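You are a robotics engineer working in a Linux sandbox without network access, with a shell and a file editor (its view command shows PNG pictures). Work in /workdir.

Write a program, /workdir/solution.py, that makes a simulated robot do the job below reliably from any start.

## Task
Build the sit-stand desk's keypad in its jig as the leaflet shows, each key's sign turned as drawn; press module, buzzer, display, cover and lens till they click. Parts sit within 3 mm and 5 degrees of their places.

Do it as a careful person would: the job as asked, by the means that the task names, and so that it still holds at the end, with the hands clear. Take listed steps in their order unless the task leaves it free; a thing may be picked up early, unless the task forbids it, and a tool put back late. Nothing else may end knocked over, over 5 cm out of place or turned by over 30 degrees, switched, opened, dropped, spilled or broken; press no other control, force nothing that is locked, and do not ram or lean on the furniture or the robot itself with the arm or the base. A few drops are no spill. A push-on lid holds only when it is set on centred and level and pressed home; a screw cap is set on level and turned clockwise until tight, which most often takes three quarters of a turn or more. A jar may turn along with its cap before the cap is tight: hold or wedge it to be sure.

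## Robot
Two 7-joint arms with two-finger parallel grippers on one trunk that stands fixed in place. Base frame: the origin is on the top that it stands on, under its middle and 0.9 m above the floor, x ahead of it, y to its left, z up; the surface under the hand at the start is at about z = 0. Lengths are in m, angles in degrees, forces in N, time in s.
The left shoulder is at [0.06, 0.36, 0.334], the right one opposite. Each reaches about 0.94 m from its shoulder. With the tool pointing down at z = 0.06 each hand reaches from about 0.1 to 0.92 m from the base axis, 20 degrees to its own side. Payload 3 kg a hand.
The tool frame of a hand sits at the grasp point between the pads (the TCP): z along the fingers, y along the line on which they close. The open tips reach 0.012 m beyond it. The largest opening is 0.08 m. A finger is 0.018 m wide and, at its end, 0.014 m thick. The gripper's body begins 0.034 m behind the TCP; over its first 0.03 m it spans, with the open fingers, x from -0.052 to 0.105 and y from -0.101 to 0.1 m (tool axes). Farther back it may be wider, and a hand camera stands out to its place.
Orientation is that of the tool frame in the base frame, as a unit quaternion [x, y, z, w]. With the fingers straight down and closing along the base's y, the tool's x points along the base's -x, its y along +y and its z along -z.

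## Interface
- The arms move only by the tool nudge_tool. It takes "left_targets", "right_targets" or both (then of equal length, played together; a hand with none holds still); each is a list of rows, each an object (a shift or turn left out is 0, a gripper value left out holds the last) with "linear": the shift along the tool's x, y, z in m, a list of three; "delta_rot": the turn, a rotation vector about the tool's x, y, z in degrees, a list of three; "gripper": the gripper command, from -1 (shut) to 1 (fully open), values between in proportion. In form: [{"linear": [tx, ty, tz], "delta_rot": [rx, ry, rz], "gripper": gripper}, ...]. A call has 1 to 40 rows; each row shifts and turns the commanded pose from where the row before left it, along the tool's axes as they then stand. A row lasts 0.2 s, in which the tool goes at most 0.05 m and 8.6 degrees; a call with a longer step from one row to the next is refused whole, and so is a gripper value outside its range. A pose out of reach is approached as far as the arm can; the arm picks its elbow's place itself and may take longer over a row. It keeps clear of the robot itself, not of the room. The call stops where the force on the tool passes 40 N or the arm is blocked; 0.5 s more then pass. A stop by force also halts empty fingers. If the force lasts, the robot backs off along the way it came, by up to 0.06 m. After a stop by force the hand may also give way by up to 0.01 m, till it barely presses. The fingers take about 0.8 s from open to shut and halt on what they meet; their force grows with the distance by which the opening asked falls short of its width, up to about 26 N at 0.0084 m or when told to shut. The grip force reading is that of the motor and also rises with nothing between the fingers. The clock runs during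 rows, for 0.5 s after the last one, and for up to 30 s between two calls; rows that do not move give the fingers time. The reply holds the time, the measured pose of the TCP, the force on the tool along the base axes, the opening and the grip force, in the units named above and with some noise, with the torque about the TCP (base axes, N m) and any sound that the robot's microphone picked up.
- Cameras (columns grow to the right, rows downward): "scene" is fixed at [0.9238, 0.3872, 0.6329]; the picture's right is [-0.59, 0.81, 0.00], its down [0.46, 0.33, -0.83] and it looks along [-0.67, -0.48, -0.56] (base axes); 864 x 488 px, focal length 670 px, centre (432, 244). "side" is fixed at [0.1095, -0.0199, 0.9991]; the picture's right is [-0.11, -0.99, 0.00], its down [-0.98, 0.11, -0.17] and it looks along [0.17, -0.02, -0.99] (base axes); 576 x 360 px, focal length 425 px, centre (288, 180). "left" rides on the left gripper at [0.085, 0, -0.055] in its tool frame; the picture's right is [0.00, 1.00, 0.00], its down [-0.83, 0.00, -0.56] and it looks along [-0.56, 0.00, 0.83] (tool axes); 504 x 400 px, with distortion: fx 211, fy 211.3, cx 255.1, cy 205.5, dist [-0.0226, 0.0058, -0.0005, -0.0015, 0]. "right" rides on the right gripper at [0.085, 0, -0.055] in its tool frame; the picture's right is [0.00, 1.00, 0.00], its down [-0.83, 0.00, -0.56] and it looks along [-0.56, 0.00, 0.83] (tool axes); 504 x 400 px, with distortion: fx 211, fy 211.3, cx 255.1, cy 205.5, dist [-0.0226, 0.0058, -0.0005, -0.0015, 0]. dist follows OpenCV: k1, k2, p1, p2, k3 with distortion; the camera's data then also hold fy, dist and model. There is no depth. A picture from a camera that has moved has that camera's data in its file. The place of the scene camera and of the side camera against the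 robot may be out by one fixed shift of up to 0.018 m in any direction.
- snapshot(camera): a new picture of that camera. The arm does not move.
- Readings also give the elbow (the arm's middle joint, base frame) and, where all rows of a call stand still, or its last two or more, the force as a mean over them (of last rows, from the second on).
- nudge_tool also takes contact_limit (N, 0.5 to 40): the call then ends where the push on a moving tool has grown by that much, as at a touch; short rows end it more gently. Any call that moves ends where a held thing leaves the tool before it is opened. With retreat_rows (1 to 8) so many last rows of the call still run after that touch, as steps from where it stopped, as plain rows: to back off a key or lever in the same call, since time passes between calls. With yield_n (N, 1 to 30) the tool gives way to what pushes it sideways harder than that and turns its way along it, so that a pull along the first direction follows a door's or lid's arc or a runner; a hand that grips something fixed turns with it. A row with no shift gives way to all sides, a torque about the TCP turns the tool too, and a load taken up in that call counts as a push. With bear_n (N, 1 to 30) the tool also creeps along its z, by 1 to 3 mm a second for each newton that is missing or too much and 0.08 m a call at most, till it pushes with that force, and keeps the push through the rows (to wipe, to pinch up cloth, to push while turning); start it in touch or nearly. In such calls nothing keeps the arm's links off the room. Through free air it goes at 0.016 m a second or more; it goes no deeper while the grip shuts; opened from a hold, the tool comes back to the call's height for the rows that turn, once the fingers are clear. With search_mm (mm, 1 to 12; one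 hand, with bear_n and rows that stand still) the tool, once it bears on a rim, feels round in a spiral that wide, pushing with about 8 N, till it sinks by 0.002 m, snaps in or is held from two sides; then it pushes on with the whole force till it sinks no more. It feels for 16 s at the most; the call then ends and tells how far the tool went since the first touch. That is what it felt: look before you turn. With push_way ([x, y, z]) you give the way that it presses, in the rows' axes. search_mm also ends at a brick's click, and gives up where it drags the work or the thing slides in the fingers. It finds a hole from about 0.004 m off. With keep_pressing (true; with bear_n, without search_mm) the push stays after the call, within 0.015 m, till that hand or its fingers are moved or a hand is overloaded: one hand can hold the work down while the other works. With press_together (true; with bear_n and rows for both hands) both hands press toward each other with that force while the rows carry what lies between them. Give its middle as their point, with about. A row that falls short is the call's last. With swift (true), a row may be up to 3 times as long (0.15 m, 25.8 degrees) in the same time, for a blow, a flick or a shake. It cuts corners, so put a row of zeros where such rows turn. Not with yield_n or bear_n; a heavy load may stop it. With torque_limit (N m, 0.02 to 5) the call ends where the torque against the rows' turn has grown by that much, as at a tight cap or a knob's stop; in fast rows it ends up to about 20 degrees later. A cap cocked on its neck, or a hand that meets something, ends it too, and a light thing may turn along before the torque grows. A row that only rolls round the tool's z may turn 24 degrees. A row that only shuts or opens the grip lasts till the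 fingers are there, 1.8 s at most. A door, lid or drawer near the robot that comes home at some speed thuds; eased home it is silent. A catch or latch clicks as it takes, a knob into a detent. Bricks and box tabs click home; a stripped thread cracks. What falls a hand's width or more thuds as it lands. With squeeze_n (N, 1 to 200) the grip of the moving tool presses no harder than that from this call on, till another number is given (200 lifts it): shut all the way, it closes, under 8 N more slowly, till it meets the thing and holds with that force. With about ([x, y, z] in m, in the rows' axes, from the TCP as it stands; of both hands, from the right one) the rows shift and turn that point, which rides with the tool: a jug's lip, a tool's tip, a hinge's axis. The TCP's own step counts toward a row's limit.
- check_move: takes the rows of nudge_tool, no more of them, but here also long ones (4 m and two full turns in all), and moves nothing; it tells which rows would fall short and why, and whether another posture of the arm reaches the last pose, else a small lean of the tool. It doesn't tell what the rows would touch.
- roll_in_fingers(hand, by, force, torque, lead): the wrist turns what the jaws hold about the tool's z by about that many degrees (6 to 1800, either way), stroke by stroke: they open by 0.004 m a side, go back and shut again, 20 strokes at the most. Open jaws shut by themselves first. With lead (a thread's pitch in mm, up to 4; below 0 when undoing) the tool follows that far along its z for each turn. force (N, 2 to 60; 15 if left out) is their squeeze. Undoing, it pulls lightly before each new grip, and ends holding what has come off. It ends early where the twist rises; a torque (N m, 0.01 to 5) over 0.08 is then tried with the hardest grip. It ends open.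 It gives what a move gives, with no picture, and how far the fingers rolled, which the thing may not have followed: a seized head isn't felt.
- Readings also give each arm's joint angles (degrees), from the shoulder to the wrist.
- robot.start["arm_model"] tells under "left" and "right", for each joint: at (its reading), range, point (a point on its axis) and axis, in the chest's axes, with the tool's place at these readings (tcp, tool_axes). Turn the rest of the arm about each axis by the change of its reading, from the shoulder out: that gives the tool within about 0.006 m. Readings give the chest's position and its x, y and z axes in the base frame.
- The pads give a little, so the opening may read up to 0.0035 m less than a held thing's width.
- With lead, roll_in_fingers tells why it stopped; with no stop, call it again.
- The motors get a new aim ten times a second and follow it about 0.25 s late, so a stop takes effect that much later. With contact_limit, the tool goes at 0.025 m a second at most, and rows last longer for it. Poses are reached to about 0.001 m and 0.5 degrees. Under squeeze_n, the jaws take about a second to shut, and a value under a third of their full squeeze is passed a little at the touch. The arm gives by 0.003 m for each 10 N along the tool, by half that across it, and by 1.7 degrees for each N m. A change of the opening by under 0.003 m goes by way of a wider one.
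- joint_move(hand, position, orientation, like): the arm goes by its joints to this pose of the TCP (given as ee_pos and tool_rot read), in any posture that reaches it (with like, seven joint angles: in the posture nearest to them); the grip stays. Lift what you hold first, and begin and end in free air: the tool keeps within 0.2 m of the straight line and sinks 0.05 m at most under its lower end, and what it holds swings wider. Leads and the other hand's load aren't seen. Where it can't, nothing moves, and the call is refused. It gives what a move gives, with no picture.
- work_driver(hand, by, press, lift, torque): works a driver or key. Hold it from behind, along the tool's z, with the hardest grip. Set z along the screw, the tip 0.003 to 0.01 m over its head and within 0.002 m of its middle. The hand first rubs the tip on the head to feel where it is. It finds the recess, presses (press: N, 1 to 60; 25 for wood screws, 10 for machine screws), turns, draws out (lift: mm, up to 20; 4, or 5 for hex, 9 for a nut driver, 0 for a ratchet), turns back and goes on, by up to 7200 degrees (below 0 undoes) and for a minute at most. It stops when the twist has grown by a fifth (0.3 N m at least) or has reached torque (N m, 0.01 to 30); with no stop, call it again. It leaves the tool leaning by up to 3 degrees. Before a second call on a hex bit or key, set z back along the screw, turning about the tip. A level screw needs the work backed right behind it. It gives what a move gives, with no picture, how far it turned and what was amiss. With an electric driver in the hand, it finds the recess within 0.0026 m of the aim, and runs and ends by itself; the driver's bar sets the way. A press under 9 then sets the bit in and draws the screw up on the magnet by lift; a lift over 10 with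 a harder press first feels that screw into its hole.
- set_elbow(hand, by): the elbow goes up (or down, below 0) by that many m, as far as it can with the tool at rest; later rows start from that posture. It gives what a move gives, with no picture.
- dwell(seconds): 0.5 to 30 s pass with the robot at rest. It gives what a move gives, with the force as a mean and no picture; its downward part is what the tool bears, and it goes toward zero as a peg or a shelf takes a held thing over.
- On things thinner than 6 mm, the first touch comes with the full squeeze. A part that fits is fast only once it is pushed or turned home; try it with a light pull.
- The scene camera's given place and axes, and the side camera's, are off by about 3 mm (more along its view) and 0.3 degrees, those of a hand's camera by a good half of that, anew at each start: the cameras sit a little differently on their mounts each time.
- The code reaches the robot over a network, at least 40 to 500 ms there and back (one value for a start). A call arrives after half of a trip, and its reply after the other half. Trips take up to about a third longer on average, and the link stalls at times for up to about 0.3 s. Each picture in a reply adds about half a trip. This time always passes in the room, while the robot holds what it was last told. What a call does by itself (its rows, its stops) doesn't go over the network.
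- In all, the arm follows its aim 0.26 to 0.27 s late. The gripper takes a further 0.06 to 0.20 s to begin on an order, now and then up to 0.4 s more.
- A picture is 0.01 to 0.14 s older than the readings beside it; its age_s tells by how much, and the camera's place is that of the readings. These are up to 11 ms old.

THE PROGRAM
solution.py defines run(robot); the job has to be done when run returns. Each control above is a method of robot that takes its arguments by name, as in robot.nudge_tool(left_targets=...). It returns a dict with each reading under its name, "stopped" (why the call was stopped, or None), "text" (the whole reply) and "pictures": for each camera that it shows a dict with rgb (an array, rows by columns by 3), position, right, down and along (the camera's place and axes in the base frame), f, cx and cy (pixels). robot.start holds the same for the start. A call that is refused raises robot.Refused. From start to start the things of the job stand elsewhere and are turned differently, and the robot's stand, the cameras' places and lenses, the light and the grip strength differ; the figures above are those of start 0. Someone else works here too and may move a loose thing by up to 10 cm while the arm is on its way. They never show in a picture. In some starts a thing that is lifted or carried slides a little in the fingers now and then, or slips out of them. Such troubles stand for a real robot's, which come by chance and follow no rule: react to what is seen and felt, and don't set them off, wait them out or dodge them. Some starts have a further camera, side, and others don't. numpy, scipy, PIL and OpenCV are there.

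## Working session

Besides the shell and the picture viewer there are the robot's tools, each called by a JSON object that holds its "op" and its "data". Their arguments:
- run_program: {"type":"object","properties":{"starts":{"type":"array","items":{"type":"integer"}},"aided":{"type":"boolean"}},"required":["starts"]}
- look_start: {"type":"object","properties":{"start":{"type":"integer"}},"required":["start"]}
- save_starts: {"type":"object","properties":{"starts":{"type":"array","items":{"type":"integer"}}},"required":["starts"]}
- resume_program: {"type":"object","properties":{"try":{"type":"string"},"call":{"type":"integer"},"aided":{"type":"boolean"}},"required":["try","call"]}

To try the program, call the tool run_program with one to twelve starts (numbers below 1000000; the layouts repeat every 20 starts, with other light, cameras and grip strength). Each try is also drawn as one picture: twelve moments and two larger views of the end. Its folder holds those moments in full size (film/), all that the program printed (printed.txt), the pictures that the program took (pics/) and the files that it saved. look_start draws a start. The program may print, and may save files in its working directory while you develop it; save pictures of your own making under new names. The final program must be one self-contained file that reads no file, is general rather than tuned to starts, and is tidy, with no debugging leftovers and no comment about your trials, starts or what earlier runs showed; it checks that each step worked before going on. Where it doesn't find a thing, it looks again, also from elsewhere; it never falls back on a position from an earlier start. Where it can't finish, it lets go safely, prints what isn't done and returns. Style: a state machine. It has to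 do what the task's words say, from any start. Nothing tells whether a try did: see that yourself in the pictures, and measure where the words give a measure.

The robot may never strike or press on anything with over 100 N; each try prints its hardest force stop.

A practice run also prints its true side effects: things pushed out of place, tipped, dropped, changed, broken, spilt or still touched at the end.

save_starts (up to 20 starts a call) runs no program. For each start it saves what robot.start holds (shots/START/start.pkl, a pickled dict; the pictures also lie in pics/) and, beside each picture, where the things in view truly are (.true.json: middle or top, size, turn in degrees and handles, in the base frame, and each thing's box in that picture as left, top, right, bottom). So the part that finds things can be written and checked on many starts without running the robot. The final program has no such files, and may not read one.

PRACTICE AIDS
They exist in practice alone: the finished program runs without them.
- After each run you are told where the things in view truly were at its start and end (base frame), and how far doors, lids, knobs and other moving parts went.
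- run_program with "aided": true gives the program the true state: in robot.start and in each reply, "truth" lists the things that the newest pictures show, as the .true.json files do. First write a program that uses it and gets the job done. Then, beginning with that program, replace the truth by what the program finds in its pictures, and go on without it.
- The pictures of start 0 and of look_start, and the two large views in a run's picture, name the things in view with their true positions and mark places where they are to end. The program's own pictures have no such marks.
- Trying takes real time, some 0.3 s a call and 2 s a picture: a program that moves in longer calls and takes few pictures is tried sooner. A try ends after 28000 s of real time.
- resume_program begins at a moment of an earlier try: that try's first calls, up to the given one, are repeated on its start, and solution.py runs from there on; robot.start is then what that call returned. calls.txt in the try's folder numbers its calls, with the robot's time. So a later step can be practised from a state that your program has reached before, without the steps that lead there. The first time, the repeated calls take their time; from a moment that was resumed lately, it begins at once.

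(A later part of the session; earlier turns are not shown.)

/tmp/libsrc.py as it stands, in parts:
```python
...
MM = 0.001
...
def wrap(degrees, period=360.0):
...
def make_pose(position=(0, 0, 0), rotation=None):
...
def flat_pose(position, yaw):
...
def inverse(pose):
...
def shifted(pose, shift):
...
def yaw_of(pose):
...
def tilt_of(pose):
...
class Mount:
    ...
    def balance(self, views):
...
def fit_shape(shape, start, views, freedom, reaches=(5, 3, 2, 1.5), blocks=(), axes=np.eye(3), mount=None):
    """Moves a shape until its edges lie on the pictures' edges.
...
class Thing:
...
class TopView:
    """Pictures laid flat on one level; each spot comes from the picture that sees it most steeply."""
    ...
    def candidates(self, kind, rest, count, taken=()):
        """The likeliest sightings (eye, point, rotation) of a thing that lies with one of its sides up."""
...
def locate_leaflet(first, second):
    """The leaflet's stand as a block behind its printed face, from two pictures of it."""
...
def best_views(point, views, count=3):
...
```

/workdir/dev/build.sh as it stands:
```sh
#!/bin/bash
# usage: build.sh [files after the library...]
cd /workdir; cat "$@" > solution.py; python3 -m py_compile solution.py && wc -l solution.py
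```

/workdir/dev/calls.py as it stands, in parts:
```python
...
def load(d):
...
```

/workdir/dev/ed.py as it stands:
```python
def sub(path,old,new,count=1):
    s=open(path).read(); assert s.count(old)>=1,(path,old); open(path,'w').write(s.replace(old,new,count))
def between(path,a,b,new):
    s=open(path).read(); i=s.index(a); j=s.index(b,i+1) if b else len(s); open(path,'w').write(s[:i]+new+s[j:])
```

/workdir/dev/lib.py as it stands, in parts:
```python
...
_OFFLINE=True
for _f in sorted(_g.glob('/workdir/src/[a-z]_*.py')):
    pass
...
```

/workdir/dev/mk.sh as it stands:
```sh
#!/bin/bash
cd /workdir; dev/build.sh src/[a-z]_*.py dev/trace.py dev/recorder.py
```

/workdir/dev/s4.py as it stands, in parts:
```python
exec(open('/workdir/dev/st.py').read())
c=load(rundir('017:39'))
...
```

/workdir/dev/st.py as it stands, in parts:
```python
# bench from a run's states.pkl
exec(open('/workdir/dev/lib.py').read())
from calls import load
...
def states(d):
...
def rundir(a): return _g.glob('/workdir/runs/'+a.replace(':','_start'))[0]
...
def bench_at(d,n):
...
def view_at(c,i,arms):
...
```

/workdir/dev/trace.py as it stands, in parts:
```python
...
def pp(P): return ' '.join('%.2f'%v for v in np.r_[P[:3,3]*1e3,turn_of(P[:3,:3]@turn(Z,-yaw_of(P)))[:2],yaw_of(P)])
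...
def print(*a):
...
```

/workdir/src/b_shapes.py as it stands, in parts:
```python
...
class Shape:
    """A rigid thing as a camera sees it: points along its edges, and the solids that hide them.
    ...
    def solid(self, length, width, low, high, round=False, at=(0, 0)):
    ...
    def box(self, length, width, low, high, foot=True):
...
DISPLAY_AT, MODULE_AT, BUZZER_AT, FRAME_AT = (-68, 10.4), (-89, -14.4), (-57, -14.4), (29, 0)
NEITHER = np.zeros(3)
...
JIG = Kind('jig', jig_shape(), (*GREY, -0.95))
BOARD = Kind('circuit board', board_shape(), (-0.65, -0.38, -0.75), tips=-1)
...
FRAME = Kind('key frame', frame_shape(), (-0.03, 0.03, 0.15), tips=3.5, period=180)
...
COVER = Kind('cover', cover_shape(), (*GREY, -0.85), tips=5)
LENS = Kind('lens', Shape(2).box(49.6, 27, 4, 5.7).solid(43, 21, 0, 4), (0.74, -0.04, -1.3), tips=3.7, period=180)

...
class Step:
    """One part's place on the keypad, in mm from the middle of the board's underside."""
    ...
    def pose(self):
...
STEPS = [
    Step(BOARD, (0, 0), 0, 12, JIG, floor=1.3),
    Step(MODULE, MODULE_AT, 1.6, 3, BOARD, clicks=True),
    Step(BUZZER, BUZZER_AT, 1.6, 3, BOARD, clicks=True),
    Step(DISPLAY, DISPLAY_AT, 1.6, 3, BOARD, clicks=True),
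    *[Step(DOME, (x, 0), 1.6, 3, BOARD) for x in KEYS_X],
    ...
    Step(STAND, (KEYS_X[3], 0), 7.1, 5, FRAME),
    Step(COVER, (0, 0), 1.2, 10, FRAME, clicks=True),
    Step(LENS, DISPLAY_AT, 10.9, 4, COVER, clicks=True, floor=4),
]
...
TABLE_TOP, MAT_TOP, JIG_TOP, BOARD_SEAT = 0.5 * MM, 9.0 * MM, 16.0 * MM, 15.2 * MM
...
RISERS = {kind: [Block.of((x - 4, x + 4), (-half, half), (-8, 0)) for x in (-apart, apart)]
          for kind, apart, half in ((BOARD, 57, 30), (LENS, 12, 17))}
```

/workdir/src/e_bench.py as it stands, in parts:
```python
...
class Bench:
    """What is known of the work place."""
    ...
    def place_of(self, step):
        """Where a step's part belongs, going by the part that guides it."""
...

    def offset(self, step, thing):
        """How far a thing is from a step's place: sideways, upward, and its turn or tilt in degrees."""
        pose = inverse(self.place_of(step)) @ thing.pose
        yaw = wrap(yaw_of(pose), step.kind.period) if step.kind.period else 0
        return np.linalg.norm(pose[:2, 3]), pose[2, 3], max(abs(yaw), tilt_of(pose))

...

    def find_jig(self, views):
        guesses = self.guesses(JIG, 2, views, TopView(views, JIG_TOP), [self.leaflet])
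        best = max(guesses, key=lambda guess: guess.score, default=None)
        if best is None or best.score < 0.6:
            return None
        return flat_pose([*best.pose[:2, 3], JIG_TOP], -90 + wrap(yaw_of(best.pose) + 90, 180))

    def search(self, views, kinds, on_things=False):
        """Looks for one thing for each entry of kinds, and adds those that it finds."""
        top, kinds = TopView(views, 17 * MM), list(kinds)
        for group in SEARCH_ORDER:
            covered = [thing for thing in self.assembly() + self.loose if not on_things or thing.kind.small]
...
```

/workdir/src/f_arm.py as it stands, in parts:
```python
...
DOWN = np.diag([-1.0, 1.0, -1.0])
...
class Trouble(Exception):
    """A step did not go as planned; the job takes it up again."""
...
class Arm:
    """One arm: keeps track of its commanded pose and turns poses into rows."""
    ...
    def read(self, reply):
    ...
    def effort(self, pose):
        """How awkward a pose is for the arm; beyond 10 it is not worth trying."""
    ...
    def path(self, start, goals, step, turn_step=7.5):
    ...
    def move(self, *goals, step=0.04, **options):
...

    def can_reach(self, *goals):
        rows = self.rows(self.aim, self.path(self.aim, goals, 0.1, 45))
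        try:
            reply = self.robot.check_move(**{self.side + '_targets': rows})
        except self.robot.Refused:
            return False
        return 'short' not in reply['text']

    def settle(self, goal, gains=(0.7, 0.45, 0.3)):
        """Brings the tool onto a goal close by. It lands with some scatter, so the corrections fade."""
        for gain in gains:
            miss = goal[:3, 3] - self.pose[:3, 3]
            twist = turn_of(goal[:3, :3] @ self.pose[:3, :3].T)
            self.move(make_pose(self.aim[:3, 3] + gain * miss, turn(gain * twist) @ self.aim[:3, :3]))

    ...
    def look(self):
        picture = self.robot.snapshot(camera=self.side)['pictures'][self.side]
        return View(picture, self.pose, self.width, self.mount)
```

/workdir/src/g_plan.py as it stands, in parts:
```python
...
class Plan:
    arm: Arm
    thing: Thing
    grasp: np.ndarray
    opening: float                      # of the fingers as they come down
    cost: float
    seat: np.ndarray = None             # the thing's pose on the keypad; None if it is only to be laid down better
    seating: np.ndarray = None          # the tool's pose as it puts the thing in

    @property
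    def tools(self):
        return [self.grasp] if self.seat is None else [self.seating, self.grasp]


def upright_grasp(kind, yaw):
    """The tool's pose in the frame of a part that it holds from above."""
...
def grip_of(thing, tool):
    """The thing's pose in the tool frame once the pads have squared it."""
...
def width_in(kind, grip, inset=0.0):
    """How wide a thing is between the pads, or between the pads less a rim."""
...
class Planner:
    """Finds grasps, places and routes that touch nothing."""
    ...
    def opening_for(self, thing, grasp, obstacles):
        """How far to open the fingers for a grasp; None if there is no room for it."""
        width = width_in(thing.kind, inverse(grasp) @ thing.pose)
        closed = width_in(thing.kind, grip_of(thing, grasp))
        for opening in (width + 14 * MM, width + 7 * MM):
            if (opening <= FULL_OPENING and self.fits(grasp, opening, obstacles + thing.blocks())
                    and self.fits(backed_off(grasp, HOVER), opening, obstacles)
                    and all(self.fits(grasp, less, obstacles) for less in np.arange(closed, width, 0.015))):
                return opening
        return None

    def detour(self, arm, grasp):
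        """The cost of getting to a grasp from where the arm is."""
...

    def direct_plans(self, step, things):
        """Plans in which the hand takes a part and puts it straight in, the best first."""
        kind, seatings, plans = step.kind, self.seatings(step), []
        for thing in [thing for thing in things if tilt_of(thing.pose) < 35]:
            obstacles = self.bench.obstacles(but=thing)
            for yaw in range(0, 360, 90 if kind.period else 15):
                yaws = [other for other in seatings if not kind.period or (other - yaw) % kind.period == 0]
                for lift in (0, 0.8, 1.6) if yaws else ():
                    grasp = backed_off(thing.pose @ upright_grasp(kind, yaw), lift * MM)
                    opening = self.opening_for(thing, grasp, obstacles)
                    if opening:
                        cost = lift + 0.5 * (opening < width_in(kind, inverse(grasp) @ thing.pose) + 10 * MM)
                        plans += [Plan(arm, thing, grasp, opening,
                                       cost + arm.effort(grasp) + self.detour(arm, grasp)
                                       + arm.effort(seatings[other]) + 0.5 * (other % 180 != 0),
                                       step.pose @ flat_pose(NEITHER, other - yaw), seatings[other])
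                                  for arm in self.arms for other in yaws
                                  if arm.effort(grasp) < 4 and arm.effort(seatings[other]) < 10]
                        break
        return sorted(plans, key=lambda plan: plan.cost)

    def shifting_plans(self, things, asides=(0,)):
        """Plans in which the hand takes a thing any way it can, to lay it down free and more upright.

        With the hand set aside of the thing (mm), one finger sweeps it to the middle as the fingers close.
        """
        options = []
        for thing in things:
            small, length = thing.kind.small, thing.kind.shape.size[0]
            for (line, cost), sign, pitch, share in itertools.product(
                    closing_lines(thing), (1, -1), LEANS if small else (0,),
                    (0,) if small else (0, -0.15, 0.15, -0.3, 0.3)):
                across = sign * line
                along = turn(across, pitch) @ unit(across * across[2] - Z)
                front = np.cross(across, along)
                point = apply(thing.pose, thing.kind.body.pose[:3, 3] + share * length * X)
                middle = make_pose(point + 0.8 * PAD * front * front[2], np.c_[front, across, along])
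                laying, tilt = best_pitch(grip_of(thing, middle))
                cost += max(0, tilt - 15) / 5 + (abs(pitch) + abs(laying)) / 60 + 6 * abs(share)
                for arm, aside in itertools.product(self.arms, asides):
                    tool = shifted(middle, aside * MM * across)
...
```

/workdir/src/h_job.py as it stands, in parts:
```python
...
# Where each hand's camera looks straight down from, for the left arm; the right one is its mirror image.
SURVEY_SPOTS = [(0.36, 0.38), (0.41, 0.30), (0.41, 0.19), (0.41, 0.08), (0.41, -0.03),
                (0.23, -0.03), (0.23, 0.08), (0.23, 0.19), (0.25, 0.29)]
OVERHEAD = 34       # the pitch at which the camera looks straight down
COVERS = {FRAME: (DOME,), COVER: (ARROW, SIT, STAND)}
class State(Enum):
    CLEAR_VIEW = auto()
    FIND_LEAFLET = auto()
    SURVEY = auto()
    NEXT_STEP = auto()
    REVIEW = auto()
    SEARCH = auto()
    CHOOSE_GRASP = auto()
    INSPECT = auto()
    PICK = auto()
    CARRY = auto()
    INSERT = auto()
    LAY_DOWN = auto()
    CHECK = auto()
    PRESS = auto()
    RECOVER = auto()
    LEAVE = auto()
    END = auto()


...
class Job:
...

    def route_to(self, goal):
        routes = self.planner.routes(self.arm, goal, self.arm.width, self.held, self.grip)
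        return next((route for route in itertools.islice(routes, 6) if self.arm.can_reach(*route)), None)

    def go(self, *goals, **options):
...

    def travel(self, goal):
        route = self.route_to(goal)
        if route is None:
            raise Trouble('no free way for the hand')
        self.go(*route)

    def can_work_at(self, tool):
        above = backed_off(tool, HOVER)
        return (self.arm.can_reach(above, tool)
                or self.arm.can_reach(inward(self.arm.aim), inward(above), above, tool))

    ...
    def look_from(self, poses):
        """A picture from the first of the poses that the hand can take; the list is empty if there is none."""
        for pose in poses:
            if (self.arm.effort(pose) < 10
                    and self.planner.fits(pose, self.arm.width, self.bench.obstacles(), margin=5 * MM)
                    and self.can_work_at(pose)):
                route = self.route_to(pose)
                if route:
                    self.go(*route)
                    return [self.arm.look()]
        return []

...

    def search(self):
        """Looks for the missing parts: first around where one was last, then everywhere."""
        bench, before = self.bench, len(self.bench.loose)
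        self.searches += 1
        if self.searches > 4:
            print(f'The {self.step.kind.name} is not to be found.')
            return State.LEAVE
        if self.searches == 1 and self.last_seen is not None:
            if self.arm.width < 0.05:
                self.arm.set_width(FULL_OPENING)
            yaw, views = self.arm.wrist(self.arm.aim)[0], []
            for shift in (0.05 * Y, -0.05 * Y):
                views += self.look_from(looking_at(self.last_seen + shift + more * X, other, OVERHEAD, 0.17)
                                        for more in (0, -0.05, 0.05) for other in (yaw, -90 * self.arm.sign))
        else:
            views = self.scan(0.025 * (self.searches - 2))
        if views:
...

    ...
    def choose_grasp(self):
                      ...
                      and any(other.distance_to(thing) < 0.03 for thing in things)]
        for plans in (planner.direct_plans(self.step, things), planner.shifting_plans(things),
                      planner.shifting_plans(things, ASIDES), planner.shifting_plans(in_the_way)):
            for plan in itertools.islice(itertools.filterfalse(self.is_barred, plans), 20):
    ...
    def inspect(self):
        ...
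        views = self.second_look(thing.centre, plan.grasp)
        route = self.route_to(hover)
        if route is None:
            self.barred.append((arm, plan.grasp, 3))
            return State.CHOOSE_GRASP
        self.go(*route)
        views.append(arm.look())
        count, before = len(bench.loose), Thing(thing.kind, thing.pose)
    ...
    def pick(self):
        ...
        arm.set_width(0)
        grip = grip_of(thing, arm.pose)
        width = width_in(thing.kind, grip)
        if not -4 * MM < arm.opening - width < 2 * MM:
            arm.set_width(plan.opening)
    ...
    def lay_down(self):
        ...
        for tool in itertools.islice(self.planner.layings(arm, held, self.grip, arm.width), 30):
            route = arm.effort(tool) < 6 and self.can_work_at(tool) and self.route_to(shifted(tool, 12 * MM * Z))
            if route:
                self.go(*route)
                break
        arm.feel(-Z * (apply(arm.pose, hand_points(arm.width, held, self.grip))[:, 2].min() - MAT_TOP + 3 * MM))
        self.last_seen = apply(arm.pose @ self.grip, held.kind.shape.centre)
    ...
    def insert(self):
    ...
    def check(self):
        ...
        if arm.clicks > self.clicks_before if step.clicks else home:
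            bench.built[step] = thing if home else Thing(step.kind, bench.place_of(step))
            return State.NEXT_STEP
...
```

```bash
cd /workdir && cp -r src src_017 && cat > /tmp/e1.py <<'EOF'
import sys; sys.path.insert(0,'/workdir/dev')
from ed import *
B,E,F,G,H=['/workdir/src/'+n for n in('b_shapes.py','e_bench.py','f_arm.py','g_plan.py','h_job.py')]
sub(B,"Shape(2).box(49.6, 27, 4, 5.7).solid(43, 21, 0, 4), (0.74, -0.04, -1.3), tips=3.7, period=180)",
      "Shape(2).box(49.4, 26.6, 2.9, 4.9).solid(43, 21, 0, 2.9), (0.74, -0.04, -1.3),\n            tips=1.8, period=180)")
sub(B,"Step(COVER, (0, 0), 1.2, 10,","Step(COVER, (0, 0), 1.6, 10,")
sub(B,"Step(LENS, DISPLAY_AT, 10.9, 4, COVER, clicks=True, floor=4)","Step(LENS, DISPLAY_AT, 12.4, 3, COVER, clicks=True, floor=2.9)")
sub(B,"(LENS, 12, 17))}","""(LENS, 13, 17))}

# A bar between two key holes: its place along the part, and its width.
BARS = {COVER: (-5 * MM, 10.3 * MM), FRAME: (0, 7.25 * MM)}""")
between(E,"    def find_jig","    def search",'''    def find_jig(self, views):
        """The jig's rough pose, from single pictures, since the cameras are not yet matched to each other."""
        fits = [fit_shape(JIG.shape, make_pose(point, rotation), [view], (4, 4, 3, 0.5, 0.5, 2), (6, 4, 3, 2, 1.5))
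                for _, point, rotation in TopView(views, JIG_TOP).candidates(JIG, np.eye(3), 3, [self.leaflet])
                for view in best_views(point, views)]
        best = max(fits, key=lambda fit: fit.evidence, default=None)
        if best is None or best.score < 0.55:
            return None
        return flat_pose([*best.pose[:2, 3], JIG_TOP], -90 + wrap(yaw_of(best.pose) + 90, 180))

''')
sub(E,'''    def offset(self, step, thing):''','''    def record(self, step, pose):
        """Notes a step as done, with its part lying level at its seat."""
        height = self.place_of(step)[2, 3]
        self.built[step] = Thing(step.kind, flat_pose([*pose[:2, 3], height], yaw_of(pose)))

    def offset(self, step, thing):''')
sub(H,"bench.built[step] = thing if home else Thing(step.kind, bench.place_of(step))","bench.record(step, thing.pose if home else bench.place_of(step))")
# arm
between(F,"    def can_reach","        try:",'''    def can_reach(self, *goals):
        paths = (self.path(self.aim, goals, 0.04 * scale, 7.5 * scale) for scale in (1, 2, 4, 8))
        rows = self.rows(self.aim, next(poses for poses in paths if len(poses) <= 40))
''')
sub(F,'''    def settle(self''','''    def raise_elbow(self):
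        self.read(self.robot.set_elbow(hand=self.side, by=0.3))

    def settle(self''')
# planner
sub(G,"for less in np.arange(closed, width, 0.015)","for less in np.linspace(closed, width, 3)")
sub(G,"    seating: np.ndarray = None          # the tool's pose as it puts the thing in\n",
      "    seating: np.ndarray = None          # the tool's pose as it puts the thing in\n    bar: float = 0                      # the width of a bar by which the thing is taken\n")
between(G,"    def direct_plans","    def shifting_plans",'''    def direct_plans(self, step, things):
        """Plans in which the hand takes a part and puts it straight in, the best first.

        Where room is short, the hand grips a little higher, or sets down aside of a long part.
        """
        kind, seatings, plans = step.kind, self.seatings(step), []
        offsets = [np.array([0, aside, -lift]) for aside in ((0,) if kind.small else (0, -7, 7, -11, 11))
                   for lift in (0, 0.8, 1.6)]
        for thing in [thing for thing in things if tilt_of(thing.pose) < 35]:
            obstacles = self.bench.obstacles(but=thing)
            for yaw in range(0, 360, 90 if kind.period else 15):
                yaws = [other for other in seatings if not kind.period or (other - yaw) % kind.period == 0]
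                for offset in offsets if yaws else ():
                    grasp = thing.pose @ upright_grasp(kind, yaw) @ make_pose(offset * MM)
                    opening = self.opening_for(thing, grasp, obstacles)
                    if opening:
                        tight = opening < width_in(kind, inverse(grasp) @ thing.pose) + 10 * MM
                        cost = np.abs(offset) @ [0, 0.2, 1] + 0.5 * tight
                        plans += [Plan(arm, thing, grasp, opening,
                                       cost + arm.effort(grasp) + self.detour(arm, grasp)
                                       + arm.effort(seatings[other]) + 0.5 * (other % 180 != 0),
                                       step.pose @ flat_pose(NEITHER, other - yaw), seatings[other])
                                  for arm in self.arms for other in yaws
                                  if arm.effort(grasp) < 4 and arm.effort(seatings[other]) < 10]
                        break
        return sorted(plans, key=lambda plan: plan.cost)

    def bar_plans(self, things):
        """Plans in which the fingers reach into two key holes, to shift a long part by the bar between them."""
        plans, opening = [], 20 * MM
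        for thing, arm, yaw in itertools.product(things, self.arms, (90, 270)):
            if thing.kind in BARS and tilt_of(thing.pose) < 15:
                at, width = BARS[thing.kind]
                grasp = thing.pose @ make_pose(at * X) @ upright_grasp(thing.kind, yaw)
                if arm.effort(grasp) < 10 and self.fits(grasp, opening, self.bench.obstacles(but=thing)):
                    cost = arm.effort(grasp) + self.detour(arm, grasp)
                    plans.append(Plan(arm, thing, grasp, opening, cost, bar=width))
        return sorted(plans, key=lambda plan: plan.cost)

''')
# job
between(H,"SURVEY_SPOTS =","OVERHEAD =",'''SURVEY_SPOTS = [(0.36, 0.38), (0.26, 0.28), (0.23, 0.19), (0.23, 0.08), (0.23, -0.03),
                (0.41, -0.03), (0.41, 0.08), (0.41, 0.19), (0.41, 0.30)]
''')
between(H,"    def route_to","    def go(","")
between(H,"    def travel","    def can_work_at",'''    def reach(self, goal):
        """Takes the hand to a goal by the first free route that the arm can follow. Tells whether it got there."""
        arm = self.arm
        for failed in range(3):
            routes = self.planner.routes(arm, goal, arm.width, self.held, self.grip)
            route = next((route for route in itertools.islice(routes, failed, 6) if arm.can_reach(*route)), None)
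            if route is None:
                break
            if arm.move(*route):
                return True
            if arm.stopped:
                raise Trouble(arm.stopped)
        return False

    def travel(self, goal):
        if not self.reach(goal):
            self.arm.raise_elbow()
            if not self.reach(goal):
                raise Trouble('no free way for the hand')

''')
sub(H,'''                    and self.can_work_at(pose)):
                route = self.route_to(pose)
                if route:
                    self.go(*route)
                    return [self.arm.look()]
''','''                    and self.can_work_at(pose) and self.reach(pose)):
                return [self.arm.look()]
''')
sub(H,'''        route = self.route_to(hover)
        if route is None:
            self.barred.append((arm, plan.grasp, 3))
            return State.CHOOSE_GRASP
        self.go(*route)
''','''        if not self.reach(hover):
            self.barred.append((arm, plan.grasp, 3))
            return State.CHOOSE_GRASP
''')
sub(H,'''            route = arm.effort(tool) < 6 and self.can_work_at(tool) and self.route_to(shifted(tool, 12 * MM * Z))
            if route:
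                self.go(*route)
                break
''','''            if arm.effort(tool) < 6 and self.can_work_at(tool) and self.reach(shifted(tool, 12 * MM * Z)):
                break
''')
sub(H,'''planner.direct_plans(self.step, things), planner.shifting_plans(things),
''','''planner.direct_plans(self.step, things), planner.bar_plans(things), planner.shifting_plans(things),
''')
sub(H,'''        grip = grip_of(thing, arm.pose)
        width = width_in(thing.kind, grip)
''','''        grip = inverse(arm.pose) @ thing.pose if plan.bar else grip_of(thing, arm.pose)
        width = plan.bar or width_in(thing.kind, grip)
''')
EOF
python3 /tmp/e1.py && grep -n "route_to" src/*.py; cat > dev/s5.py <<'EOF'
exec(open('/workdir/dev/st.py').read())
for a in ('017:23','017:20','017:21','017:39'):
    c=load(rundir(a)); arms=[Arm(Rb,'right'),Arm(Rb,'left')]
    idx=[i for i in range(len(c)) if c[i][0]=='snapshot'][:20]
    V=[view_at(c,i,arms) for i in idx]; b=Bench(); b.leaflet=locate_leaflet(*V[:2]); views=V[2:]
    for x in arms: x.mount.balance([v for v in views if v.mount is x.mount])
    print(a,pp(b.find_jig(views)))
for a,n,k in(('017:20',600,COVER),('017:21',140,BOARD),('017:39',673,LENS)):
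    d=rundir(a); S=states(d)
    n=next(s[0] for s in S if s[1]=='CHOOSE_GRASP' and len(s[3])==[st.kind for st in STEPS].index(k))
    b,arms=bench_at(d,n)
    for st,t in list(b.built.items()): b.record(st,t.pose)
    pl=Planner(b,arms); th=[t for t in b.loose if t.kind is k]; step=next(s for s in STEPS if s.kind is k)
    t0=time.time(); print(a,k.name,list(pl.seatings(step)))
    for p in pl.direct_plans(step,th)[:2]+pl.bar_plans(th)[:2]: print('  ',p.arm.side,'%.1f'%p.cost,p.bar,'%.0f'%(p.opening*1e3),pp(inverse(p.thing.pose)@p.grasp@make_pose(rotation=DOWN)))
    print(time.time()-t0)
EOF
python3 dev/s5.py
```

```text
017:23 249.12 50.00 16.00 0.00 0.00 -89.97
017:20 250.77 -50.52 16.00 0.00 0.00 -90.04
017:21 251.48 51.58 16.00 0.00 0.00 -90.00
017:39 250.32 47.96 16.00 0.00 0.00 -89.81
017:20 cover [0, 180]
   right 0.7 0.0103 20 -5.00 -0.00 17.00 -0.00 -0.00 -90.00
   left 1.6 0.0103 20 -5.00 -0.00 17.00 -0.00 -0.00 -90.00
0.09212040901184082
017:21 circuit board [0, 180]
   left 3.1 0 78 -0.00 -7.00 11.80 0.00 0.00 0.00
   right 3.7 0 78 -0.00 -7.00 11.80 0.00 0.00 180.00
0.09853458404541016
017:39 lens [0, 180]
   right 1.0 0 41 0.00 0.00 13.80 0.00 0.00 0.00
   left 1.6 0 41 0.00 0.00 13.80 -0.00 -0.00 180.00
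0.06965231895446777
```

```bash
cd /workdir && dev/mk.sh && python3 -c "import ast;ast.parse(open('solution.py').read())"
```

```text
1945 solution.py
```

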